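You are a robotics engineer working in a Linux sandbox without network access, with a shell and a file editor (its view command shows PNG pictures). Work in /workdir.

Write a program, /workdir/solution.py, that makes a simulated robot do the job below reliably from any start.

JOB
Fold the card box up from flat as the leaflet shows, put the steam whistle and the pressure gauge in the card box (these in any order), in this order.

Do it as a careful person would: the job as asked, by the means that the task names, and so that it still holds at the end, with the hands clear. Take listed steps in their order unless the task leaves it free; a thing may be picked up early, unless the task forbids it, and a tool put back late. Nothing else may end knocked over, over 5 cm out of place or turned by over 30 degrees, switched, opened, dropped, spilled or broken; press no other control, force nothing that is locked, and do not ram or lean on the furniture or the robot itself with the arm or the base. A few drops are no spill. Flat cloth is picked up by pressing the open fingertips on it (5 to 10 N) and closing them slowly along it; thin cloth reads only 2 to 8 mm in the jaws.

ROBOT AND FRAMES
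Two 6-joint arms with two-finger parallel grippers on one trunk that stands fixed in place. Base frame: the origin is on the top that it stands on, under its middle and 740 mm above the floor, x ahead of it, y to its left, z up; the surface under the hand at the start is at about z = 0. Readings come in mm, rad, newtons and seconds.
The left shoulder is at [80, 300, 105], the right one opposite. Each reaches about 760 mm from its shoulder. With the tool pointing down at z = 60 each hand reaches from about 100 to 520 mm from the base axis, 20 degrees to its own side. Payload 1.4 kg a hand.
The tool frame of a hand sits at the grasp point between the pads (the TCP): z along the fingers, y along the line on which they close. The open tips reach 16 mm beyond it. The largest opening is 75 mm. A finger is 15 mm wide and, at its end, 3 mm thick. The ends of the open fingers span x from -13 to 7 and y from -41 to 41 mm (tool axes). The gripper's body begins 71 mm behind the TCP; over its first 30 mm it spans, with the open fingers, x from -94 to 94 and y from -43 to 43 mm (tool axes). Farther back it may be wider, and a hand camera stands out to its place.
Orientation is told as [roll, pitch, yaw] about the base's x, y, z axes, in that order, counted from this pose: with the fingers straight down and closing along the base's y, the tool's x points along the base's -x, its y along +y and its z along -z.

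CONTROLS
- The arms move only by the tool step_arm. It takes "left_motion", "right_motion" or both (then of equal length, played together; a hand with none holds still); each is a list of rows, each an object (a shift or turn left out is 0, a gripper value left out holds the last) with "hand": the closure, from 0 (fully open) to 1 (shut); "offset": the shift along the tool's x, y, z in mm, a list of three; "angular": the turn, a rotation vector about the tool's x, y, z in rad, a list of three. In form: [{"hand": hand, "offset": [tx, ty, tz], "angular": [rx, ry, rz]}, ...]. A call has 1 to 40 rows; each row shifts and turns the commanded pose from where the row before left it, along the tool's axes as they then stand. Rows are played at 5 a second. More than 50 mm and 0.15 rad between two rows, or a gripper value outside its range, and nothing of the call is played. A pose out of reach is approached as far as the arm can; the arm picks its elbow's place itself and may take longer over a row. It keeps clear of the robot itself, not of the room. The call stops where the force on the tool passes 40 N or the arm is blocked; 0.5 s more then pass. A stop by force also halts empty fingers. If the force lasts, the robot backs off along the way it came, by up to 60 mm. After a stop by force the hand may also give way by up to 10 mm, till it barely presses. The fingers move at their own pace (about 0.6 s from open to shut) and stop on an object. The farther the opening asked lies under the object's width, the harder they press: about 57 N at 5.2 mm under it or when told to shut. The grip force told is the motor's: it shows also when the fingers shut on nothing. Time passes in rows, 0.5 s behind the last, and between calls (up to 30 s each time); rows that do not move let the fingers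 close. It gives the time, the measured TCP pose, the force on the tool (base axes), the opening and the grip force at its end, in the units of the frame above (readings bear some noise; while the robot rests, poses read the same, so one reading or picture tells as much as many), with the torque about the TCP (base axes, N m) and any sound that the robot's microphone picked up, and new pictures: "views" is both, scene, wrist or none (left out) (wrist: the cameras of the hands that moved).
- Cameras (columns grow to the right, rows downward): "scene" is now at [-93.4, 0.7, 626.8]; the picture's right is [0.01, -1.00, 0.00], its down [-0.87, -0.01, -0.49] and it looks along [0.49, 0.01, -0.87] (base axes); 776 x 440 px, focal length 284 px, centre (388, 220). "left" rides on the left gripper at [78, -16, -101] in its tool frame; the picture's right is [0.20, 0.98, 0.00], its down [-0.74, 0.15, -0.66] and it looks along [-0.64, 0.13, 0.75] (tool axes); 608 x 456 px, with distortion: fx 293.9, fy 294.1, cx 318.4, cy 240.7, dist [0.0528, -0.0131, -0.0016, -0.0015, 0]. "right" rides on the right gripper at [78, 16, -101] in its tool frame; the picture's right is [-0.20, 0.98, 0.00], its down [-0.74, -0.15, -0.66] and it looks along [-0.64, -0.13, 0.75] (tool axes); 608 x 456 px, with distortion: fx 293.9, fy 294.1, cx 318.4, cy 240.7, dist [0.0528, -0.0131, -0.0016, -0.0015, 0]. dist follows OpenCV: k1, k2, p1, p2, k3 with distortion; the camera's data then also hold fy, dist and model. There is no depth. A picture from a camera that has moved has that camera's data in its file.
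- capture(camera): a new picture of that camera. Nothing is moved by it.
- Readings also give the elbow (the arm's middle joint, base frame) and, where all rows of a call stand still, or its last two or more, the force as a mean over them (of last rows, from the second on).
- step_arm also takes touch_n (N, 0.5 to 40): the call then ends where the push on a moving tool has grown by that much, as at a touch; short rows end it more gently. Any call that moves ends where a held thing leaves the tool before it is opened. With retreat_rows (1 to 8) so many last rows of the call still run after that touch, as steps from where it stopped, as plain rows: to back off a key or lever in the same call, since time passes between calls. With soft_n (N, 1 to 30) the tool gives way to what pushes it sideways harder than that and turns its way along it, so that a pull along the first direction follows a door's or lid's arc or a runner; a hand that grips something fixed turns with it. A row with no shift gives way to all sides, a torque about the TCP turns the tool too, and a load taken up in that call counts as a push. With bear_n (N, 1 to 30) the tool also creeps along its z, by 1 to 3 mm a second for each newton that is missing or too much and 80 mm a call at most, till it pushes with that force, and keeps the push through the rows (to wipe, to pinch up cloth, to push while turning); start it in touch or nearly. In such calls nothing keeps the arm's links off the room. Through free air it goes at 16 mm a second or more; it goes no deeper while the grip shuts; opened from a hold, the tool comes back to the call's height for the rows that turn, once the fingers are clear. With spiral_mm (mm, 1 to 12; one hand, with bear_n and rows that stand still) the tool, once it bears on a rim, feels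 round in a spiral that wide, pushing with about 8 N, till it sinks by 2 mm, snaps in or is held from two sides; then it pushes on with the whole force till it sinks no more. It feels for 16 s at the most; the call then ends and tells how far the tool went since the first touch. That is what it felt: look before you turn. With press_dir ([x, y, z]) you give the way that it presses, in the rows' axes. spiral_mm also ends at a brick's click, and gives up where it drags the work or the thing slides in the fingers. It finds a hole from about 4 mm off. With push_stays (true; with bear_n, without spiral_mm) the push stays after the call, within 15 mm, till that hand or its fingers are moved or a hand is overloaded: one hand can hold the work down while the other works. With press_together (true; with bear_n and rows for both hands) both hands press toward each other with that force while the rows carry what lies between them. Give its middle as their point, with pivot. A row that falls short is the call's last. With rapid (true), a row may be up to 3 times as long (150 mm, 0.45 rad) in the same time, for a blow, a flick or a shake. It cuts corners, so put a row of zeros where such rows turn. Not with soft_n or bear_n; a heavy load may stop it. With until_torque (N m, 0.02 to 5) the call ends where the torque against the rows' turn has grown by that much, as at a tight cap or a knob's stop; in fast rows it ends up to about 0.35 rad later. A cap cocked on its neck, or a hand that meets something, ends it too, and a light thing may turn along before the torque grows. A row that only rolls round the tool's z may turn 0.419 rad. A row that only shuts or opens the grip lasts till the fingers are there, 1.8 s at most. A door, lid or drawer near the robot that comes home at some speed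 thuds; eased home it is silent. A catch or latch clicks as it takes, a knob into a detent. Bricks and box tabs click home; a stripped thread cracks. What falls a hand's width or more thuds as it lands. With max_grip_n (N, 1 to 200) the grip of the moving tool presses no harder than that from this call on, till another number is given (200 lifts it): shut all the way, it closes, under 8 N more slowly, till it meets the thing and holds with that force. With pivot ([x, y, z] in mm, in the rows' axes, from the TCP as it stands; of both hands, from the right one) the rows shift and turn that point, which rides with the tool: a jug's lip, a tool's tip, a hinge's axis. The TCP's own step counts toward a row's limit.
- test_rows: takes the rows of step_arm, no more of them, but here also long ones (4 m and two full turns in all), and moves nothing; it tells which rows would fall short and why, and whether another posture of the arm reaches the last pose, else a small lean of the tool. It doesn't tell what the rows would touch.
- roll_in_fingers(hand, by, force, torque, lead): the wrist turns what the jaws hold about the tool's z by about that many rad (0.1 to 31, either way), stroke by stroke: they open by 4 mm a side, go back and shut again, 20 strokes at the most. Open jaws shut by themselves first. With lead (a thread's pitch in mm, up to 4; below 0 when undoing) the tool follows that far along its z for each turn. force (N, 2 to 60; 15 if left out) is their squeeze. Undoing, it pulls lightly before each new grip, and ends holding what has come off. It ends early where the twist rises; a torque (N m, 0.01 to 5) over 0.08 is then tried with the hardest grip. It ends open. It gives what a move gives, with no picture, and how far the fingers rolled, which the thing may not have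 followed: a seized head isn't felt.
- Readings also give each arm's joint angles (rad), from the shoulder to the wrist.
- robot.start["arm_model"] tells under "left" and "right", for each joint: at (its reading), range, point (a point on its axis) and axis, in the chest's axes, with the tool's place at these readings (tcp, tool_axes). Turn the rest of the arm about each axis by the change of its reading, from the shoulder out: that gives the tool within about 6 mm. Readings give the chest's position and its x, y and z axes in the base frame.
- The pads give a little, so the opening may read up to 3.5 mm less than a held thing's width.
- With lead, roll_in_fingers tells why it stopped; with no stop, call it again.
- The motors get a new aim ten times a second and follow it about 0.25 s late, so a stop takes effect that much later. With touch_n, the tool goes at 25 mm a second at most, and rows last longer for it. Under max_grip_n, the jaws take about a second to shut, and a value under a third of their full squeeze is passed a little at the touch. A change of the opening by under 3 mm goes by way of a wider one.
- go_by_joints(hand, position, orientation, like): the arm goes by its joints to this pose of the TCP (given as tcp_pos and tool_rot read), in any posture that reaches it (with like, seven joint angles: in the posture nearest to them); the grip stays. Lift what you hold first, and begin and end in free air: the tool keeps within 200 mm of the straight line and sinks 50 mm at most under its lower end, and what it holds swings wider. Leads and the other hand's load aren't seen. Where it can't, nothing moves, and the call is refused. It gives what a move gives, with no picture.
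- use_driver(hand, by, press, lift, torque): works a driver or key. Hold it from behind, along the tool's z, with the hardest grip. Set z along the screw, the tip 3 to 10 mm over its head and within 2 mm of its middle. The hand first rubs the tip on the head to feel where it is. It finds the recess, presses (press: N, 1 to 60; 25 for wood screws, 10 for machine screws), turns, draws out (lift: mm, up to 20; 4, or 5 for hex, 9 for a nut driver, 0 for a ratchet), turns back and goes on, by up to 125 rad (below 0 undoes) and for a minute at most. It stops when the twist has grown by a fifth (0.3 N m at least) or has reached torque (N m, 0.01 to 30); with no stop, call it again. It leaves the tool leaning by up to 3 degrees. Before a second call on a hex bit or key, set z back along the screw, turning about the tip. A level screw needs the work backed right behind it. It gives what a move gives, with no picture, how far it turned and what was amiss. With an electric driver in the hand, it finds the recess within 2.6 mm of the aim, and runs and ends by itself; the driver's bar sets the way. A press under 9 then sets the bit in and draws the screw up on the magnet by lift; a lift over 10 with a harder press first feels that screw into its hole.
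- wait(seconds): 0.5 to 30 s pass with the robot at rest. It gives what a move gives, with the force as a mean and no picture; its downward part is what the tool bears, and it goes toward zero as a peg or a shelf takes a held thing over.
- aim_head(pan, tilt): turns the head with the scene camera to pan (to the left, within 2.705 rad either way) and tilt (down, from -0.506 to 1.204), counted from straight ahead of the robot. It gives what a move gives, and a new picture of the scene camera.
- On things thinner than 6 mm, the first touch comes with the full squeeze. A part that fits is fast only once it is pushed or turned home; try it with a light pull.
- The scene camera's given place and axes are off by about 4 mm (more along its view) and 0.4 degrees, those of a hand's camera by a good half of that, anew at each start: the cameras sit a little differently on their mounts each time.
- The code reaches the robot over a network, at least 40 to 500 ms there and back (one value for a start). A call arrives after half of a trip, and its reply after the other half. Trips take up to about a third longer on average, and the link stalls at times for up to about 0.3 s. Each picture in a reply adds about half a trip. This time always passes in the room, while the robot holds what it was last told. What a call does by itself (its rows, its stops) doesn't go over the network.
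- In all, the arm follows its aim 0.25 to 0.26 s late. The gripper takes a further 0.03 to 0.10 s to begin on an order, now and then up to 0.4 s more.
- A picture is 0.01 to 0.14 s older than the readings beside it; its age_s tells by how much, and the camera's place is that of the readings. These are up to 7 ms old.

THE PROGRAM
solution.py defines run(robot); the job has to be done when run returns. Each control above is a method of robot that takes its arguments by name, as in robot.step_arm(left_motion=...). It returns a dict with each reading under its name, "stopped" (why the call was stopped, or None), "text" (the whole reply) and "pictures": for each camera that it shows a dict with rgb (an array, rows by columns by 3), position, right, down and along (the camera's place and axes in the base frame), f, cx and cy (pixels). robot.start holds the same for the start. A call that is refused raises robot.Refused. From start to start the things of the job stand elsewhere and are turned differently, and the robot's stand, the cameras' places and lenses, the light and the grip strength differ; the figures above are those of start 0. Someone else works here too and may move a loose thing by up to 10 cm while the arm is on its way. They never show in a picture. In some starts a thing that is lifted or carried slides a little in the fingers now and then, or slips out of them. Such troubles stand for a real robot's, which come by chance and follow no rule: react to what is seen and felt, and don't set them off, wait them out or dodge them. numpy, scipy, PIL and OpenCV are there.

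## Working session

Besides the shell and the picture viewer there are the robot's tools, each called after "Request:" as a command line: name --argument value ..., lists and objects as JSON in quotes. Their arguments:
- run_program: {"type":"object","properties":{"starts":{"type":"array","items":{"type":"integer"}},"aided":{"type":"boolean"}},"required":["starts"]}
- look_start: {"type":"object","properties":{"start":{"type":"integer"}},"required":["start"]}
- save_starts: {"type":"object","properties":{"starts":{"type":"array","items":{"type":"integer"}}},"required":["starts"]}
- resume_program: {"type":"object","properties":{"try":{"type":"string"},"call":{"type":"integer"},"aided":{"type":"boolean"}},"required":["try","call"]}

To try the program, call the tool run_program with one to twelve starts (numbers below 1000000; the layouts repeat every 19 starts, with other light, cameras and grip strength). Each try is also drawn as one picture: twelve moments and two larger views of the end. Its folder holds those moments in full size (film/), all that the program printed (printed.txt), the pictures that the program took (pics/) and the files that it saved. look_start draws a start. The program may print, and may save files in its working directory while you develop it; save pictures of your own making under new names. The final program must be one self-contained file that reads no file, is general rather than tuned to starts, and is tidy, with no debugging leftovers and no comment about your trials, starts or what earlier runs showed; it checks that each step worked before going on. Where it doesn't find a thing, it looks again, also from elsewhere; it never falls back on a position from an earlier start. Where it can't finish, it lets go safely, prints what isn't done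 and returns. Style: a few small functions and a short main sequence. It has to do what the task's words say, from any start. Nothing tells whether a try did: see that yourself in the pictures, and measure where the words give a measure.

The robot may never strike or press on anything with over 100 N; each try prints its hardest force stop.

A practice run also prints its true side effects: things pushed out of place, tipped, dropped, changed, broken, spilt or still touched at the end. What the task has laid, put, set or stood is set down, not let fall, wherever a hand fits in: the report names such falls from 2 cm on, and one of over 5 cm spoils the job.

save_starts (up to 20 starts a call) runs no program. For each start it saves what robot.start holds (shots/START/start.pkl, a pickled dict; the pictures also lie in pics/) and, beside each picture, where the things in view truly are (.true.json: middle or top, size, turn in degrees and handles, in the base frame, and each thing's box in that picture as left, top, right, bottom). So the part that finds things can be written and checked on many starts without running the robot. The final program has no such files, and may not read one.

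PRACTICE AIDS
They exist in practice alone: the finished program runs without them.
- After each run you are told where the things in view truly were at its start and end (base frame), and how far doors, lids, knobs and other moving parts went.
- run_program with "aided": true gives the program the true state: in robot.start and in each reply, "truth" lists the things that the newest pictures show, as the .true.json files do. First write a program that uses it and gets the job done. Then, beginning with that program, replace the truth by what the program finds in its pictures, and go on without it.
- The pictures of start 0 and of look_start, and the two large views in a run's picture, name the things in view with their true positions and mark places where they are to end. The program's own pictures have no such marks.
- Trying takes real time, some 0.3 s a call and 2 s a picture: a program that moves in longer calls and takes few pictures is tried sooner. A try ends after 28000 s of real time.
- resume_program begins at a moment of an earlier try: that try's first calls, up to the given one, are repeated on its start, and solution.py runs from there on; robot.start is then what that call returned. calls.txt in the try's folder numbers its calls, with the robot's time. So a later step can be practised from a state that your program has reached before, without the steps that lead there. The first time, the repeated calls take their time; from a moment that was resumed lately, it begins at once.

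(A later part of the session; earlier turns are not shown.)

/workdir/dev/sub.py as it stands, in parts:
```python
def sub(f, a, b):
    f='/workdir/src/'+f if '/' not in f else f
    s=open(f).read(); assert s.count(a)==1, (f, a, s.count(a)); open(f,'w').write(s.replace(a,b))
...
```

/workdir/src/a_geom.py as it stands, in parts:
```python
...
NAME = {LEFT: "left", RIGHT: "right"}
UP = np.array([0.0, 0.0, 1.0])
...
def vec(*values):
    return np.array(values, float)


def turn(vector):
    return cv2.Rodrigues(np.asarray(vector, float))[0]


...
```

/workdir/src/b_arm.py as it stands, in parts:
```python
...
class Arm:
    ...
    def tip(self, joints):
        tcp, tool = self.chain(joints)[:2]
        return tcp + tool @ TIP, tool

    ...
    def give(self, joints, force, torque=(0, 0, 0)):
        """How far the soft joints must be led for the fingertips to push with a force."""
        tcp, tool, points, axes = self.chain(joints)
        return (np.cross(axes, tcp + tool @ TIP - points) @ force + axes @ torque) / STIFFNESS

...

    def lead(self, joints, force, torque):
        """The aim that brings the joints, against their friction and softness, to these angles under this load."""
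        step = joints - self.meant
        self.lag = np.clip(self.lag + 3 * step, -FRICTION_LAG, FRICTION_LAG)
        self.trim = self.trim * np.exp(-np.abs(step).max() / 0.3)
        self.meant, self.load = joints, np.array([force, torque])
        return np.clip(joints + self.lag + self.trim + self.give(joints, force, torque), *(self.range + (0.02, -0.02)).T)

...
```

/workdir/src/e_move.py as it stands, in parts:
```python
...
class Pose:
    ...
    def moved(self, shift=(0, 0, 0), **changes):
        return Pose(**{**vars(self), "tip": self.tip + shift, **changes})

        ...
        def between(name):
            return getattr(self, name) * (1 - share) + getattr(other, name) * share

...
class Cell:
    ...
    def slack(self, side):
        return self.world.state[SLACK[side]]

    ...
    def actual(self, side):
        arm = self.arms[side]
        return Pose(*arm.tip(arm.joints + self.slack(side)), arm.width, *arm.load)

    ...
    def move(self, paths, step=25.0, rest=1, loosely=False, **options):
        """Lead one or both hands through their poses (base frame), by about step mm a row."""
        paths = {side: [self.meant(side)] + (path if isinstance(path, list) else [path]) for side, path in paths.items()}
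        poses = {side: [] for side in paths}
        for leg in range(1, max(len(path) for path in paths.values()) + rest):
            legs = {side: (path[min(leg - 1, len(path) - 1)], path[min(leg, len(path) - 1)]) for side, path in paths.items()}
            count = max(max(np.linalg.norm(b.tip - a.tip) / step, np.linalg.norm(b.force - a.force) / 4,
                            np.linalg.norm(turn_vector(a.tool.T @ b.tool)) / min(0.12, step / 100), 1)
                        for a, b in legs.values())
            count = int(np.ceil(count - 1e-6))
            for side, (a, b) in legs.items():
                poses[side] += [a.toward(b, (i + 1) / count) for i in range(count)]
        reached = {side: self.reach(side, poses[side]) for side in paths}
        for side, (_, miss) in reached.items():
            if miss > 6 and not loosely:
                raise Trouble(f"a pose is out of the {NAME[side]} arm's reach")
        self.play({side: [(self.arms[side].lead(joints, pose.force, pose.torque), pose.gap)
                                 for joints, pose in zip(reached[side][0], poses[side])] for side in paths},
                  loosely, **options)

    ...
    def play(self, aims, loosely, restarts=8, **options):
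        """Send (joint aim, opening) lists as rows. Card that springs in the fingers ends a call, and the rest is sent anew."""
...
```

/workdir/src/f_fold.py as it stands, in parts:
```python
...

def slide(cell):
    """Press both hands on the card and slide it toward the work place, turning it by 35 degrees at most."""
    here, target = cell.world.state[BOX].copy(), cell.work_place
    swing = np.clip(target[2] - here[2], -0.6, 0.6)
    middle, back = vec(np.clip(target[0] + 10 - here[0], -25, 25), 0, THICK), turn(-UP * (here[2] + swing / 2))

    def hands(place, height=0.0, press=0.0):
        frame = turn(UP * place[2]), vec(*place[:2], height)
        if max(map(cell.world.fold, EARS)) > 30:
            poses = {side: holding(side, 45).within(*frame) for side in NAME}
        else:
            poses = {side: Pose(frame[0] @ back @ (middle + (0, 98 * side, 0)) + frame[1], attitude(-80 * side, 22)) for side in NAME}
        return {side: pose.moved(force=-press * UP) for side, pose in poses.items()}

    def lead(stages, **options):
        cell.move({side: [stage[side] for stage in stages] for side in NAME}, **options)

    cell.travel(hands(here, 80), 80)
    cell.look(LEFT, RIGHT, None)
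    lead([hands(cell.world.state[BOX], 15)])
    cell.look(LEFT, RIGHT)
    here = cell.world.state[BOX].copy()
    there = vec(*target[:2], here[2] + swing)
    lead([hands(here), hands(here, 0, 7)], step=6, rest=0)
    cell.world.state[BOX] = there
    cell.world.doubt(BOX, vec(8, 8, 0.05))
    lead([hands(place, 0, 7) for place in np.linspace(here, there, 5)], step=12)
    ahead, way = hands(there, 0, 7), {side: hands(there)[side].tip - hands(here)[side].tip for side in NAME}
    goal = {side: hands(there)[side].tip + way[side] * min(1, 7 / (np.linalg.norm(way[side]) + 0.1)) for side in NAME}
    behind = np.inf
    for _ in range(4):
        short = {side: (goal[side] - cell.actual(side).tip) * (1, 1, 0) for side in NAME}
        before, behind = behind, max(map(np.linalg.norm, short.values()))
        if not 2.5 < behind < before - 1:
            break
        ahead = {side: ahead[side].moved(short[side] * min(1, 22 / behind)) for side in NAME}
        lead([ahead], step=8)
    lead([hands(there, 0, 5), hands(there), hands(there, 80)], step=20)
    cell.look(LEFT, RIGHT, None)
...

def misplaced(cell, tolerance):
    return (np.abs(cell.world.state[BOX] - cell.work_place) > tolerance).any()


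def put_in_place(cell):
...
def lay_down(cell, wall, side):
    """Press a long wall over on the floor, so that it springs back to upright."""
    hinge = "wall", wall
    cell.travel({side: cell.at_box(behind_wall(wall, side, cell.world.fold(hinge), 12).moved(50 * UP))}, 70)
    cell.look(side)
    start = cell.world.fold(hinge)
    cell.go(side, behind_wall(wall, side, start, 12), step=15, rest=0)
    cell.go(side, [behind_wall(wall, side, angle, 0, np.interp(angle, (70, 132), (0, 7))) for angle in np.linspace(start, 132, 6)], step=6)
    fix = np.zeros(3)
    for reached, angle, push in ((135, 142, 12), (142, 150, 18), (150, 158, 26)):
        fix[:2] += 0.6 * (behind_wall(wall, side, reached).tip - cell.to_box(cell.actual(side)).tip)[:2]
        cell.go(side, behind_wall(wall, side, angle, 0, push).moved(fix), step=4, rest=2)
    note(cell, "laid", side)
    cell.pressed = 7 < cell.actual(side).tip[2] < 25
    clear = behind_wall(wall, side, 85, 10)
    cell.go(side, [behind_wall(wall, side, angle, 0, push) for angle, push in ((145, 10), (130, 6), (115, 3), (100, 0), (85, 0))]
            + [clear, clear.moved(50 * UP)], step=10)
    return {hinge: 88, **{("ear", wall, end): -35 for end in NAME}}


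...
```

```bash
cd /workdir; cat dev/mk.sh dev/sub.py; cat src/g_things.py
```

```text
# usage: mk.sh [extra dev file]
cd /workdir; cat src/[a-y]_*.py dev/dbg2.py ${1:+dev/$1.py} > solution.py; python3 -m py_compile solution.py; python3 -m pyflakes solution.py 2>/dev/null | head
def sub(f, a, b):
    f='/workdir/src/'+f if '/' not in f else f
    s=open(f).read(); assert s.count(a)==1, (f, a, s.count(a)); open(f,'w').write(s.replace(a,b))
def between(f, a, b, new):
    f='/workdir/src/'+f; s=open(f).read(); i=s.index(a); j=s.index(b,i); open(f,'w').write(s[:i]+new+s[j:])
# ---------------------------------------------------------------- the whistle and the gauge

# x, y, z and heading of the left hand; the right hand mirrors it
LOOKOUTS = [(280, 260, 135, 85), (200, 400, 170, 85), (200, 400, 135, 30), (330, 300, 135, 10), (260, 330, 135, -60)]
INSIDE = vec(HALF_WIDTH, 87)


def clearance(cell, side, goal, start=None):
    """How near a hand on its way to a goal comes to what stands around the table."""
    points = np.concatenate(hand_hulls(OPENING)) - TIP
    return cell.table.room([points @ pose.tool.T + pose.tip for pose in cell.route(side, goal, 45, start=start)[1:]]).min()


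def look_about(cell, lookout):
    """Pictures of all cameras, the hands being at a lookout if they have room there."""
    x, y, z, heading = lookout
    goals = {side: Pose((x, y * side, z), attitude(heading * side, -5), OPENING) for side in NAME}
    goals = {side: goal for side, goal in goals.items() if clearance(cell, side, goal) > 20}
    if goals:
        cell.travel(goals, 110, loosely=True)
    return [cell.view(side) for side in (LEFT, RIGHT, None)]


def search(cell, thing):
    """Find a thing anywhere on the table: with the head, and then also with the hands from several places."""
    for lookout in [None] + LOOKOUTS:
        views = look_about(cell, lookout) if lookout else [cell.view()]
        if cell.find(thing, views) or thing.place is not None and cell.find(thing, views, 40, 0.3):
            return
    raise Trouble(f"the {thing.name} is not to be seen")


def survey(cell):
    """Find the blank, the two things, and what stands around the free table."""
    cell.take(cell.robot.aim_head(pan=0.0, tilt=1.05))
    views = [cell.view(side) for side in (LEFT, RIGHT, None)][-1:]
    for lookout in LOOKOUTS:
        views += look_about(cell, lookout)
        found = cell.find_box(views[-1:])
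        cell.table = Table([view for view in views if not view.arm], panel_hulls(cell.world.panels()) if found else ())
        if found:
            break
    else:
        raise Trouble("the card box is not to be seen")
    ahead = cell.table.room([(262, y, 0) for y in range(-150, 151, 25)]).min()
    cell.work_place[0] -= np.clip(148 - ahead, 0, 18)
    for thing in cell.things:
        if not cell.find(thing, views):
            search(cell, thing)
    note(cell, f"free surveyed {cell.work_place[0]:.0f}")


def room(cell, points, thing):
    """How near points come to the things around the table, the card's standing panels, and the other thing."""
    gaps = [cell.table.room(points).min()] + [other.distance(points) for other in cell.things if other is not thing]
    for panel, (rotation, origin) in cell.world.panels().items():
        if rotation[2, 2] < 0.9:
            local = (points - origin) @ rotation
            gaps.append(np.maximum(beyond(SHAPE[panel][3], local), np.abs(local[:, 2] - THICK / 2) - THICK / 2).min())
    return min(gaps)


def at_place(grip, place, height):
    return grip.within(turn(UP * place[2]), vec(*place[:2], height))


def drawn_back(pose, height):
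    """A pose moved back along its fingers till it is higher by so much."""
    return pose.moved(pose.tool[:, 2] * height / pose.tool[2, 2])


def awkwardness(cell, side, pose, thing, start=None):
    """A cost for coming to hold a thing in a pose: for want of room, of reach, and of play in the joints."""
    arm, above = cell.arms[side], drawn_back(pose, 80)
    path, miss = cell.reach(side, [above, pose], arm.home)
    play = np.minimum(path - arm.range[:, 0], arm.range[:, 1] - path).min()
    points = (np.concatenate([finger_rims(pose.gap), *hand_hulls(pose.gap)]) - TIP) @ pose.tool.T + pose.tip
    shoulder = np.hypot(*(points - arm.points[0]).T[:2]).min()
    cost = (8 * miss + np.interp(room(cell, points, thing), (-40, 0, 8, 25), (200, 30, 6, 0)) + np.interp(play, (0, 0.35), (10, 0))
            + np.interp(shoulder, (40, 55, 90), (200, 20, 0)) + 2 * abs(path[-1][-1])
            + np.interp(clearance(cell, side, above, start), (-30, 0, 20), (120, 25, 0)))
    if cost < 100 and (shoulder < 100 or np.hypot(*points.T[:2]).min() < 125):
        return cost + 150 * cell.meets_body(side, cell.route(side, above, 90) + [pose.moved(-10 * UP)])
    return cost


def plan(cell, thing, places, tried):
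    """The hand, the grip and the place among the (cost, place) choices that suit each other best."""
    picks = []
    for side, heading, pitch, gap in itertools.product(NAME, thing.headings, (0, 15, -12, 28, -25), (OPENING, thing.width + 14)):
        grip = Pose(2 * UP + attitude(heading, pitch) @ TIP * (1, 1, 0), attitude(heading, pitch), gap)
        cost = awkwardness(cell, side, at_place(grip, thing.place, thing.base), thing)
        picks.append((cost + abs(pitch) / 5 + 6 * (gap < OPENING) + 15 * tried.count((side, heading)), side, heading, grip))
    plans = [(first + second + awkwardness(cell, side, at_place(grip.moved(gap=thing.width + 8), place, THICK), thing,
                                           at_place(grip, thing.place, 25)), side, heading, grip, place)
             for first, side, heading, grip in sorted(picks, key=by_cost)[:8] for second, place in sorted(places, key=by_cost)[:14]]
    cost, side, heading, grip, place = min(plans, key=by_cost)
    note(cell, f"plan {cost:.0f} {NAME[side]} h{heading:.0f} p{np.degrees(np.arccos(-grip.tool[2, 2])):.0f} g{grip.gap:.0f} {place.round(1)}")
    if cost > 150 + 15 * len(tried):
        raise Trouble(f"no hand can get at the {thing.name}")
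    tried.append((side, heading))
    return side, grip, place


def come_above(cell, side, thing, grip):
    """Bring the open hand over a thing, looking at it ever closer. Gives the pose that takes it."""
    planned = thing.place.copy()
    for height in (85, 45, 45):
        before = thing.place
        place = vec(*before[:2], planned[2] + wrap(before[2] - planned[2], thing.period))
        if height > 50:
            cell.travel({side: drawn_back(at_place(grip.moved(gap=OPENING), place, thing.base), height)})
        else:
            cell.move({side: drawn_back(at_place(grip, place, thing.base), height)})
        if not cell.find(thing, [cell.view(side)], 130 if height > 50 else 40):
            raise Trouble(f"the {thing.name} is gone")
        swing = wrap(thing.place[2] - planned[2], thing.period)
        if np.hypot(*(thing.place - planned)[:2]) > 45 or abs(swing) > 0.35:
            raise Moved
        if height < 50 and np.hypot(*(thing.place - before)[:2]) < 6:
            break
    return at_place(grip, vec(*thing.place[:2], planned[2] + swing), thing.base)


def feel_down(cell, side, pose):
    """Lower a hand to a pose and on till it is held up. Gives by how much it then stands above the pose."""
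    cell.move({side: pose.moved(12 * UP)}, step=12)
    cell.settle(side, 1.5)
    for depth in (6, 11, 16, 21):
        cell.move({side: pose.moved(-depth * UP)}, step=5, rest=2)
        height = cell.actual(side).tip[2] - pose.tip[2]
        if height + depth > 6:
            break
    note(cell, f"felt {height:.1f} at {depth}", side)
    return height


def pick_up(cell, side, thing, grip):
    arm, pose = cell.arms[side], come_above(cell, side, thing, grip)
    height = feel_down(cell, side, pose.moved(-2 * UP))
    if height > 13:
        raise Trouble(f"a finger came down on the {thing.name}")
    cell.world.touch(arm, THICK * lies_inside(cell, thing))
    pose = cell.meant(side)
    pose.tip[2] = cell.actual(side).tip[2] + 2
    cell.move({side: [pose, pose.moved(gap=0)]}, step=6, rest=7, max_grip_n=45)
    note(cell, "gripped", side)
    if abs(arm.width - thing.width) > 6:
        raise Trouble(f"the fingers missed the {thing.name}")
    cell.carrier = side
    cell.move({side: pose.moved(25 * UP, gap=0)}, step=10)


def set_down(cell, side, thing, grip, place, floor):
    """Lower the thing that a hand holds till it rests at a place, and let go."""
    arm, pose = cell.arms[side], at_place(grip.moved(gap=0), place, floor)
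    cell.move({side: pose.moved(45 * UP)}, step=15)
    cell.settle(side, 1.5)
    if feel_down(cell, side, pose) > 16:
        raise Trouble(f"the {thing.name} came down on something")
    pose = cell.meant(side)
    pose.tip[2], pose.gap, cell.carrier = cell.actual(side).tip[2] - 1, arm.width + 12, None
    thing.place, thing.base = place, floor
    cell.move({side: [pose.moved(gap=0), pose, pose, pose, pose.moved(25 * UP), pose.moved(70 * UP)]}, step=10, max_grip_n=200)
    cell.move({side: cell.meant(side).moved(gap=OPENING)}, rest=3)
    note(cell, "set down", side)


def let_go(cell, side):
    """Draw a hand back; what it still holds is first lowered till it rests."""
    arm = cell.arms[side]
    if cell.carrier == side and arm.width > 15:
        with contextlib.suppress(Trouble):
            here = cell.actual(side).moved(gap=0)
            for height in np.arange(here.tip[2], -15, -8):
                cell.move({side: here.moved((height - here.tip[2]) * UP)}, step=8, rest=2)
                if cell.actual(side).tip[2] > height + 10:
                    break
    cell.carrier = None
    cell.move({side: cell.actual(side).moved(gap=min(OPENING, arm.width + 12))}, rest=4, loosely=True, max_grip_n=200)
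    cell.withdraw(side, 90, arm.width + 3)


def carry(cell, thing, places, into_box, tried):
    """Pick a thing up and set it down at the best of the places, which move along with the box if they are in it."""
    side, grip, place = plan(cell, thing, places, tried)
    rotation, origin = cell.world.frame()
    in_box = vec(*((vec(*place[:2], 0) - origin) @ rotation)[:2], place[2] - cell.world.state[2])
    park(cell, -side)
    try:
        pick_up(cell, side, thing, grip)
        height = 70 if into_box else 42
        cell.travel({side: at_place(grip.moved(gap=0), place, height)}, height, 42, 22)
        note(cell, "carried", side)
        if abs(cell.arms[side].width - thing.width) > 8:
            raise Trouble(f"the {thing.name} slipped out")
        if into_box:
            with contextlib.suppress(Moved):
                cell.look(side, None)
            place = from_box(cell, in_box)
            cell.move({side: at_place(grip.moved(gap=0), place, height)})
        set_down(cell, side, thing, grip, place, THICK * into_box)
    except Trouble:
        note(cell, "trouble")
        let_go(cell, side)
        raise
    return side


def relocate(cell, thing, done, places, into_box):
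    """Move a thing till it is seen to lie as it should."""
    tried = []
    for _ in range(10):
        if done(cell, thing):
            return
        try:
            side = carry(cell, thing, places(cell, thing), into_box, tried)
            if into_box:
                cell.look(side, None)
            if cell.find(thing, [cell.view(side), cell.view()], 40, 0.25):
                continue
        except Moved:
            continue
        except Trouble:
            note(cell, "trouble")
        park(cell, LEFT, RIGHT)
        with contextlib.suppress(Moved):
            cell.look(None)
        thing.base = 0.0
        search(cell, thing)
    if not done(cell, thing):
        raise Trouble(f"the {thing.name} would not go to its place")


def from_box(cell, place):
    rotation, origin = cell.world.frame()
    return vec(*(rotation @ vec(*place[:2], 0) + origin)[:2], place[2] + cell.world.state[2])


def extent(thing, box_place, place=None):
    """How far out the points of a thing lie, across and along a box."""
    return np.abs((np.concatenate(thing.hulls(place)) - (*box_place[:2], 0)) @ turn(UP * box_place[2]))[:, :2]


def lies_inside(cell, thing):
    return bool((extent(thing, cell.world.state[BOX]) < INSIDE + 15).all())


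def out_of_the_way(cell, thing, place=None, margin=0.0):
    """Whether a thing lies clear of the blank's way to the work place, and of the hands' work there."""
    stages = [(stage, (118, 205)) for stage in np.linspace(cell.world.state[BOX], cell.work_place, 6)] + [(cell.work_place, (135, 255))]
    return not any((extent(thing, stage, place) < np.add(half, margin)).all(1).any() for stage, half in stages)


def free_places(cell, thing):
    """Spots beside the work, with what speaks against each."""
    places = [vec(x, side * y, np.radians(yaw)) for side in NAME for x in (240, 320, 400) for y in (340, 390, 440) for yaw in range(0, 360, 45)]
    return [(np.interp(room(cell, np.concatenate(thing.hulls(place)), thing), (10, 60, 90), (200, 15, 0))
             + np.hypot(*(place - thing.place)[:2]) / 20 + abs(place[0] - 320) / 20, place)
            for place in places if out_of_the_way(cell, thing, place, 25)]


def box_places(cell, thing):
    """Spots in the box, with what speaks against each: the long thing goes along a wall."""
    if thing.size > 50:
        spots = [(x, 0, yaw) for x in (26, -26) for yaw in (0, 180)]
    else:
        spots = [(x, y, yaw + half) for x in (-25, 25) for y in (0, 25, -25) for yaw in (25, -25) for half in (0, 180)]
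    places = [from_box(cell, vec(x, y, np.radians(yaw))) for x, y, yaw in spots]
    return [(np.interp(room(cell, np.concatenate(thing.hulls(place)), thing), (-10, 0, 8), (200, 40, 0)) + 4 * (spot[0] < 0)
             + abs(spot[1]) / 10, place) for spot, place in zip(spots, places)]


def clear_table(cell):
    for thing in cell.things:
        relocate(cell, thing, out_of_the_way, free_places, False)
    mark(cell, "cleared")


def pack(cell):
    for thing in cell.things:
        search(cell, thing)
        relocate(cell, thing, lies_inside, box_places, True)
        mark(cell, "packed")


# ---------------------------------------------------------------- the job

def run(robot):
    cell = Cell(robot)
    steps = [("finding the things", survey), ("making room", clear_table), ("folding the box", fold_box),
             ("putting the whistle and the gauge in", pack)]
    try:
        while steps:
            steps[0][1](cell)
            steps.pop(0)
    except (Trouble, robot.Refused) as trouble:
        print(f"Stopped: {trouble}. Not done: " + ", ".join(name for name, _ in steps))
    with contextlib.suppress(Trouble, robot.Refused):
        park(cell, *sorted(NAME, key=lambda side: side == cell.holder))
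```

```bash
cd /workdir; cat src/a_geom.py src/c_card.py src/d_world2.py
```

```text
import contextlib
import copy
import functools
import itertools
import re

import cv2
import numpy as np
from scipy.spatial.transform import Rotation

# Lengths are in mm and forces in N. Angles are in rad, except fold angles and
# hand attitudes, which are in degrees.
LEFT, RIGHT = 1, -1
NAME = {LEFT: "left", RIGHT: "right"}
UP = np.array([0.0, 0.0, 1.0])
TOOL_DOWN = np.diag([-1.0, 1.0, -1.0])


class Trouble(Exception):
    """A step that could not be brought to its end."""


class Moved(Trouble):
    """Something was found, but not where the step needs it."""


def vec(*values):
    return np.array(values, float)


def turn(vector):
    return cv2.Rodrigues(np.asarray(vector, float))[0]


def turn_vector(matrix):
    return Rotation.from_matrix(matrix).as_rotvec()


def attitude(yaw, pitch=0.0, roll=0.0):
    """Tool axes: yaw is where the fingers' sloping side points, pitch leans the tips that way."""
    return Rotation.from_euler("xyz", [roll, -pitch, yaw], degrees=True).as_matrix() @ TOOL_DOWN


def heading_of(tool):
    return np.degrees(np.arctan2(-tool[1, 0], -tool[0, 0]))


def by_cost(choice):
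    return choice[0]


def wrap(angle, period=2 * np.pi):
    return (angle + period / 2) % period - period / 2


class Camera:
    """A picture and the place that it was taken from."""

    def __init__(self, picture, position=None, axes=None):
        self.picture = picture
        self.rgb = picture["rgb"]
        self.position = np.array(picture["position"], float) if position is None else position
        self.axes = np.array([picture[k] for k in ("right", "down", "along")], float) if axes is None else axes
        self.focal = vec(picture["f"], picture.get("fy", picture["f"]))
        self.centre = vec(picture["cx"], picture["cy"])
        self.dist = np.array(picture.get("dist", [0] * 5), float)

    def project(self, points):
        local = (np.asarray(points, float) - self.position) @ self.axes.T
        depth = np.maximum(local[..., 2], 1.0)
        x, y = local[..., 0] / depth, local[..., 1] / depth
        k1, k2, p1, p2 = self.dist[:4]
        r2 = np.minimum(x * x + y * y, 2.5)
        gain = 1 + k1 * r2 + k2 * r2 * r2
        bent = np.stack([x * gain + 2 * p1 * x * y + p2 * (r2 + 2 * x * x),
                         y * gain + 2 * p2 * x * y + p1 * (r2 + 2 * y * y)], -1)
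        return np.where(local[..., 2:] > 5, np.clip(bent, -9, 9) * self.focal + self.centre, -1e4)

    def rays(self, pixels):
        ideal = (np.asarray(pixels, float).reshape(-1, 1, 2) - self.centre) / self.focal
        ideal = cv2.undistortPoints(ideal, np.eye(3), self.dist).reshape(-1, 2)
        return np.c_[ideal, np.ones(len(ideal))] @ self.axes

    def on_plane(self, pixels, height):
        rays = self.rays(pixels)
        return self.position + rays * ((height - self.position[2]) / np.minimum(rays[:, 2:], -1e-3))

    def inside(self, pixels, margin=4):
        size = np.array(self.rgb.shape[1::-1])
        return ((pixels > margin) & (pixels < size - 1 - margin)).all(-1)


# ---------------------------------------------------------------- the blank
# The box's own frame: origin under the floor's middle, x across, y along, z up.

THICK = 3.0
HALF_WIDTH, HALF_LENGTH = 61.5, 93.2
WALL_EDGE, EAR_CREASE, TOP_CREASE, INNER_CREASE, INNER_EDGE = 109.5, 90.0, 141.3, 148.0, 194.3
NEAR, FAR = -1, 1
WALLS = [("wall", s) for s in (NEAR, FAR)]
EARS = [("ear", s, t) for t in (LEFT, RIGHT) for s in (NEAR, FAR)]
ENDS = [(part, t) for t in (LEFT, RIGHT) for part in ("outer", "top", "inner")]
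HINGES = WALLS + EARS + ENDS
PANELS = ["floor"] + HINGES


def describe(panel):
    """A panel's parent, a point and the axis of its crease, its outline and its cut edges, all laid flat."""
    if panel == "floor":
        outline = [(s * HALF_WIDTH, t * HALF_LENGTH) for s, t in ((1, 1), (-1, 1), (-1, -1), (1, -1))]
        slot = [(19.5, 84.5), (19.5, 89.1), (45.2, 89.1), (45.2, 84.5), (19.5, 84.5)]
        cuts = [(vec(*slot[::s * t][i]) * (s, t), vec(*slot[::s * t][i + 1]) * (s, t))
                for s in (1, -1) for t in (1, -1) for i in range(4)]
        return None, None, None, np.array(outline), cuts
    kind, s, t = panel[0], panel[1], panel[-1]
    if kind == "wall":
        parent, mirror, cut = "floor", (s, 1), [1]
        outline = [(HALF_WIDTH, -EAR_CREASE), (WALL_EDGE, -EAR_CREASE), (WALL_EDGE, EAR_CREASE), (HALF_WIDTH, EAR_CREASE)]
    elif kind == "ear":
        parent, mirror, cut = ("wall", s), (s, t), [1, 2, 3, 5]
        outline = [(64.9, EAR_CREASE), (107.5, EAR_CREASE), (105.4, 122.4), (91.6, 147.5), (68, 147.5), (64.9, 143.5)]
    else:
        parent, mirror, cut, y0, y1, x0, x1 = {
            "outer": ("floor", (1, t), [1, 3], HALF_LENGTH, TOP_CREASE, 63, 63),
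            "top": (("outer", t), (1, t), [], TOP_CREASE, INNER_CREASE, 59.1, 58.7),
            "inner": (("top", t), (1, t), [1, 2, 3], INNER_CREASE, INNER_EDGE, 58.7, 55.9)}[kind]
        outline = [(-x0, y0), (x0, y0), (x1, y1), (-x1, y1)]
    cuts = [(outline[i], outline[(i + 1) % len(outline)]) for i in cut]
    if kind == "inner":
        tab = INNER_EDGE + 3.1
        cuts[1:2] = [((a, y), (b, y)) for a, b, y in ((55.9, 46, INNER_EDGE), (41, 24, tab), (18, -18, INNER_EDGE),
                                                     (-24, -41, tab), (-46, -55.9, INNER_EDGE))]
    cuts = [(vec(*a) * mirror, vec(*b) * mirror)[::mirror[0] * mirror[1]] for a, b in cuts]
    outline = (np.array(outline, float) * mirror)[::mirror[0] * mirror[1]]
    if kind == "wall":
        return parent, vec(s * HALF_WIDTH, 0, THICK / 2), vec(0, -s, 0), outline, cuts
    return parent, vec(0, np.abs(outline[:, 1]).min() * t, THICK / 2), vec(t, 0, 0), outline, cuts


SHAPE = {panel: describe(panel) for panel in PANELS}


def edge_samples(spacing=4.0):
    """Points along the cut edges and the creases that fold to ridges: panel number, place, direction, and whether on a ridge."""
    samples = []
    for number, panel in enumerate(PANELS):
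        _, point, axis, outline, cuts = SHAPE[panel]
        edges = [(a, b, 0) for a, b in cuts]
        if panel[0] in ("wall", "outer", "top"):
            outward = 0.8 * vec(axis[1], -axis[0])
            edges += [(a + outward, b + outward, 1) for a, b in zip(outline, np.roll(outline, -1, 0))
                      if abs(((a + b) / 2 - point[:2]) @ outward) < 0.01]
        for a, b, ridge in edges:
            length = np.linalg.norm(b - a)
            count = max(1, int(length / spacing))
            samples += [(number, *(a + (b - a) * (i + 0.5) / count), *((b - a) / length), ridge) for i in range(count)]
    samples = np.array(samples)
    return samples[:, 0].astype(int), samples[:, 1:3], samples[:, 3:5], samples[:, 5] > 0


EDGE_PANEL, EDGE_POINT, EDGE_ALONG, EDGE_RIDGE = edge_samples()


def carried_by(panel):
    return [] if panel == "floor" else [panel] + carried_by(SHAPE[panel][0])


CARRIES = np.array([[hinge in carried_by(panel) for hinge in HINGES] for panel in PANELS])


def panel_frames(folds, rotation=np.eye(3), origin=np.zeros(3)):
    """For every panel the turn and shift that take it from the flat blank to its place."""
    frames = {"floor": (rotation, origin)}
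    for panel in HINGES:
        parent, point, axis = SHAPE[panel][:3]
        bend, (rotation, origin) = turn(axis * np.radians(folds.get(panel, 0))), frames[parent]
        frames[panel] = rotation @ bend, origin + rotation @ (point - bend @ point)
    return frames


def panel_hulls(frames):
    """Points around every panel."""
    hulls = []
    for panel, (rotation, origin) in frames.items():
        outline = SHAPE[panel][3]
        rim = np.linspace(outline, np.roll(outline, -1, 0), 6, endpoint=False).reshape(-1, 2)
        hulls.append(np.concatenate([rim @ rotation[:, :2].T + origin + z * rotation[:, 2] for z in (0, THICK)]))
    return hulls


def beyond(outline, points):
    """How far points lie outside a convex outline."""
    along = np.roll(outline, -1, 0) - outline
    along /= np.linalg.norm(along, axis=1, keepdims=True)
    offset = points[..., None, :2] - outline
    return (along[:, 1] * offset[..., 0] - along[:, 0] * offset[..., 1]).max(-1)


def hidden(frames, eye, points, owners):
    """Which points lie behind another panel, seen from the eye."""
    covered = np.zeros(len(points), bool)
    for number, panel in enumerate(PANELS):
        rotation, origin = frames[panel]
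        start = (eye - origin) @ rotation - UP * THICK / 2
        end = (points - origin) @ rotation - UP * THICK / 2
        crosses = (end[:, 2] * np.sign(start[2]) < -1) & (owners != number)
        share = start[2] / np.where(crosses, start[2] - end[:, 2], 1)
        covered |= crosses & (beyond(SHAPE[panel][3], start + (end - start) * share[:, None]) < 2)
    return covered


# ---------------------------------------------------------------- finding things
# A picture is sorted into ground, warm and white, laid out on the table's plane, and matched with a thing's shadow.

WARM, WHITE, AROUND = (-1, 1, -0.2), (-1, -0.3, 1.5), (0.5, -1, -0.7)


def rod(y0, y1, r0, r1, height=14, sides=12):
    around = np.arange(sides) * 2 * np.pi / sides
    return np.array([(r * np.cos(a), y, height + r * np.sin(a)) for y, r in ((y0, r0), (y1, r1)) for a in around])


def drum(radius, z0, z1):
    return np.array([(radius * np.cos(a), radius * np.sin(a), z) for z in (z0, z1) for a in np.arange(20) * np.pi / 10])


class Thing:
    """Convex pieces with their colours, the headings and the width at which it is held, and where it was last seen."""

    def __init__(self, name, pieces, headings=(), width=0.0, period=2 * np.pi):
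        self.name, self.pieces, self.headings, self.width, self.period = name, pieces, headings, width, period
        self.size = max(np.linalg.norm(points, axis=1).max() for points, _ in pieces)
        self.place, self.base = None, 0.0

    def hulls(self, place=None):
        x, y, yaw = self.place if place is None else place
        return [points @ turn(UP * yaw).T + (x, y, self.base) for points, _ in self.pieces]

    def distance(self, points):
        local = (points - (*self.place[:2], self.base)) @ turn(UP * self.place[2])
        return min(np.maximum(piece.min(0) - local, local - piece.max(0)).max(1).min() for piece, _ in self.pieces)


def whistle():
    rods = (44, 58, 7, 7), (32, 44, 16, 16, 14, 6), (26, 32, 9, 9), (-42, 26, 14, 14), (-48, -42, 6, 14), (-58, -48, 4, 4)
    return Thing("steam whistle", [(rod(*sizes), WARM) for sizes in rods], (90, -90), 28, np.pi)


def gauge():
    pieces = [(rod(-44, -24, 6, 6, 8), WARM), (drum(25.5, 0, 23), WARM), (drum(21, 23, 23), WHITE)]
    return Thing("pressure gauge", pieces, (50, -50, 130, -130), 51)


def sort_colours(view, card=(), others=(), yellower=25.0):
    """Ground, warm and white layers of a view. Card in the given hulls is ground, unless its hue is yellower by so much."""
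    hue, saturation, value = np.moveaxis(cv2.cvtColor(np.minimum(view.image / view.cast / 255, 1), cv2.COLOR_RGB2HSV), -1, 0)
    ground = view.table
    warm = ((hue > 15) & (hue < 66) & (value > 0.1) & ~ground) * np.clip((saturation - 0.13) / 0.12, 0, 1)
    white = (~ground & (value > (np.median(value[ground]) if ground.any() else 0.4)) & (saturation < 0.33)) * (1 - warm)
    on_card = silhouette(view.camera, card, 5) & view.card
    if on_card.sum() > 300:
        share = (on_card & (warm > 0.6)) * np.clip((np.percentile(hue[on_card], 35) + yellower - hue) / 2, 0, 1)
        ground, warm, white = ground + share, warm * (1 - share), white * (1 - share)
    return (np.stack([ground, warm, white], -1) * (view.open & ~silhouette(view.camera, others, 1))[..., None]).astype(np.float32)


def lay_out(camera, layers, spots):
    return cv2.remap(layers, camera.project(spots).astype(np.float32), None, cv2.INTER_LINEAR)


class Table:
    """A map, from the head's views, of how far each spot of the table is from the leaflet, the room's walls and the table's edge."""

    LOW, PITCH = vec(0, -750), 5.0

    def __init__(self, views=(), card=()):
        x, y = np.meshgrid(np.arange(0, 800, self.PITCH), np.arange(-750, 750, self.PITCH), indexing="ij")
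        spots = np.dstack([x, y, 0 * x])
        seen = sum((lay_out(view.camera, sort_colours(view, card), spots) for view in views), 0 * spots)
        vote = np.sign(seen[..., 1:].sum(-1) - seen[..., 0])
        side_wall = (vote[:70].sum(0) > 8) & (np.abs(y) > 380)
        taken = ((vote > 0) | (vote == 0) & side_wall).astype(np.uint8)
        taken = cv2.morphologyEx(taken, cv2.MORPH_CLOSE, np.ones((3, 3), np.uint8))
        taken = cv2.morphologyEx(taken, cv2.MORPH_OPEN, np.ones((15, 15), np.uint8))
        outside, inside = (cv2.distanceTransform(area, cv2.DIST_L2, 3).clip(0, 100) for area in (1 - taken, taken))
        self.distance = (outside - inside) * self.PITCH

    def room(self, points):
        """Below 0 within what is taken; less so for high points, since the leaflet leans back."""
        points = np.asarray(points, float)
        cells = np.clip((points[..., :2] - self.LOW) / self.PITCH + 0.5, 0, np.array(self.distance.shape) - 1)
        distance = self.distance[tuple(np.moveaxis(cells.astype(int), -1, 0))]
        return np.maximum(distance, np.minimum(distance + 0.3 * points[..., 2], 0))


def stencil(thing, place, eye, pitch):
    """The weights with which a thing at a place shows on the plane under it, and the pixel of its origin."""
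    shadows = [(eye + (hull - eye) * ((thing.base - eye[2]) / (hull[:, 2:] - eye[2])))[:, :2] - place[:2]
               for hull in thing.hulls(place)]
    band = int(round(max(2, 5 / pitch)))
    origin = band + 1 - np.floor(np.concatenate(shadows).min(0) / pitch).astype(int)
    size = np.ceil(np.concatenate(shadows).max(0) / pitch).astype(int) + origin + band + 2
    weights, body = np.zeros((*size[::-1], 3), np.float32), np.zeros(size[::-1], np.uint8)
    for shadow, (_, colour) in zip(shadows, thing.pieces):
        outline = cv2.convexHull(np.round((shadow / pitch + origin) * 16).astype(np.int32))
        cv2.fillConvexPoly(weights, outline, colour, shift=4)
        cv2.fillConvexPoly(body, outline, 1, shift=4)
    weights[cv2.dilate(body, np.ones((2 * band + 1,) * 2, np.uint8)) > body] = AROUND
    return weights / weights.max(-1).sum(), origin


def match(thing, camera, layers, table, middle, reach, yaws, pitch):
    """The best score, from -1 to 1, and place of a thing within reach of a spot of the table."""
    stencils = [stencil(thing, vec(*middle[:2], yaw), camera.position, pitch) for yaw in yaws]
    margin = max(np.maximum(origin, weights.shape[1::-1] - origin).max() for weights, origin in stencils)
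    half = np.ceil(reach / pitch * np.ones(2)).astype(int)
    x, y = np.meshgrid(*(centre + np.arange(-count - margin, count + margin + 1) * pitch for centre, count in zip(middle, half)))
    spots = np.dstack([x, y, 0 * x + thing.base])
    plan, found = lay_out(camera, layers, spots) * (table.room(spots) > 0)[..., None], []
    for yaw, (weights, origin) in zip(yaws, stencils):
        first, last = margin - origin, margin - origin + 2 * half + weights.shape[1::-1]
        _, score, _, where = cv2.minMaxLoc(cv2.matchTemplate(plan[first[1]:last[1], first[0]:last[0]], weights, cv2.TM_CCORR))
        found.append((score, vec(*middle[:2] + (where - half) * pitch, yaw)))
    return max(found, key=lambda result: result[0])


def locate(thing, camera, layers, table, middle, reach, yaws):
    """Search for a thing, coarsely and then finely. Gives the score and the place."""
    pitch = 6.0 if thing.size > 100 else 3.0
    _, place = match(thing, camera, layers, table, middle, reach, yaws, pitch)
    _, place = match(thing, camera, layers, table, place, 7 * pitch, yaws, pitch * 2 / 3)
    return match(thing, camera, layers, table, place, 2 * pitch, place[2] + np.radians(np.arange(-10, 11, 2)), pitch / 3)


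def fit_height(thing, camera, layers, table):
    """Slide a thing along the line of sight to where its size fits a near picture best."""
    spot, yaws, found = vec(*thing.place[:2], thing.base), thing.place[2] + np.radians([-3, -1, 0, 1, 3]), []
    for thing.base in spot[2] + np.arange(-12, 13, 3.0):
        middle = spot + (camera.position - spot) * (thing.base - spot[2]) / (camera.position[2] - spot[2])
        score, place = match(thing, camera, layers, table, middle, 4, yaws, 0.7)
        found.append((score - (thing.base / 60) ** 2, thing.base, place))
    _, thing.base, thing.place = max(found, key=lambda result: result[0])
```

```bash
cd /workdir; cp -r src /tmp/src_051; python3 - <<'E'
import sys; sys.path.insert(0,'dev')
from sub import *
sub('b_arm.py','def lead(self, joints, force, torque):','def lead(self, joints, slack, force, torque):')
sub('b_arm.py','self.give(joints, force, torque), *','self.give(joints + slack, force, torque), *')
sub('e_move.py','''        self.play({side: [(self.arms[side].lead(joints, pose.force, pose.torque), pose.gap)
                                 for joints, pose in zip(reached[side][0], poses[side])] for side in paths},
                  loosely, **options)''','''        self.play({side: [(self.arms[side].lead(joints, self.slack(side), pose.force, pose.torque), pose.gap)
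                          for joints, pose in zip(reached[side][0], poses[side])] for side in paths}, loosely, **options)''')
sub('f_fold.py','7 < cell.actual(side).tip[2] < 25','7 < cell.actual(side).tip[2] < 31')
between('f_fold.py','def slide(cell):','def misplaced','''def pressing(cell, place, height=0.0, press=0.0):
    """Both hands over the box at a place: far apart on the flat card, or on the floor once the ears stand in."""
    frame = turn(UP * place[2]), vec(*place[:2], height)
    PLACEHOLDER


''') if 0 else None
sub('f_fold.py','''    lead([hands(here), hands(here, 0, 7)], step=6, rest=0)
''','''    way = {side: hands(there)[side].tip - hands(here)[side].tip for side in NAME}
    onward = {side: way[side] / max(np.linalg.norm(way[side]), 4) for side in NAME}

    def dragging(place):
        return {side: pose.moved(force=8 * (0.45 * onward[side] - UP)) for side, pose in hands(place).items()}

    lead([hands(here), hands(here, 0, 8)], step=6, rest=0)
''')
sub('f_fold.py','''    lead([hands(place, 0, 7) for place in np.linspace(here, there, 5)], step=12)
    ahead, way = hands(there, 0, 7), {side: hands(there)[side].tip - hands(here)[side].tip for side in NAME}
    goal = {side: hands(there)[side].tip + way[side] * min(1, 7 / (np.linalg.norm(way[side]) + 0.1)) for side in NAME}
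    behind = np.inf
''','''    lead([dragging(place) for place in np.linspace(here, there, 5)], step=12)
    ahead, behind = dragging(there), np.inf
    goal = {side: ahead[side].tip + 4 * onward[side] for side in NAME}
''')
E
cat > dev/onlyslide.py <<'E'
def fold_box(cell): put_in_place(cell)
def pack(cell): pass
E
sh dev/mk.sh onlyslide; python3 dev/dry.py 4 2>&1 | tail -5
```

```text
4 12 lines; 33 calls 4 s
   [plan 11 left h90 p0 g75 [320.  340.    4.7]] 2s #8 
```

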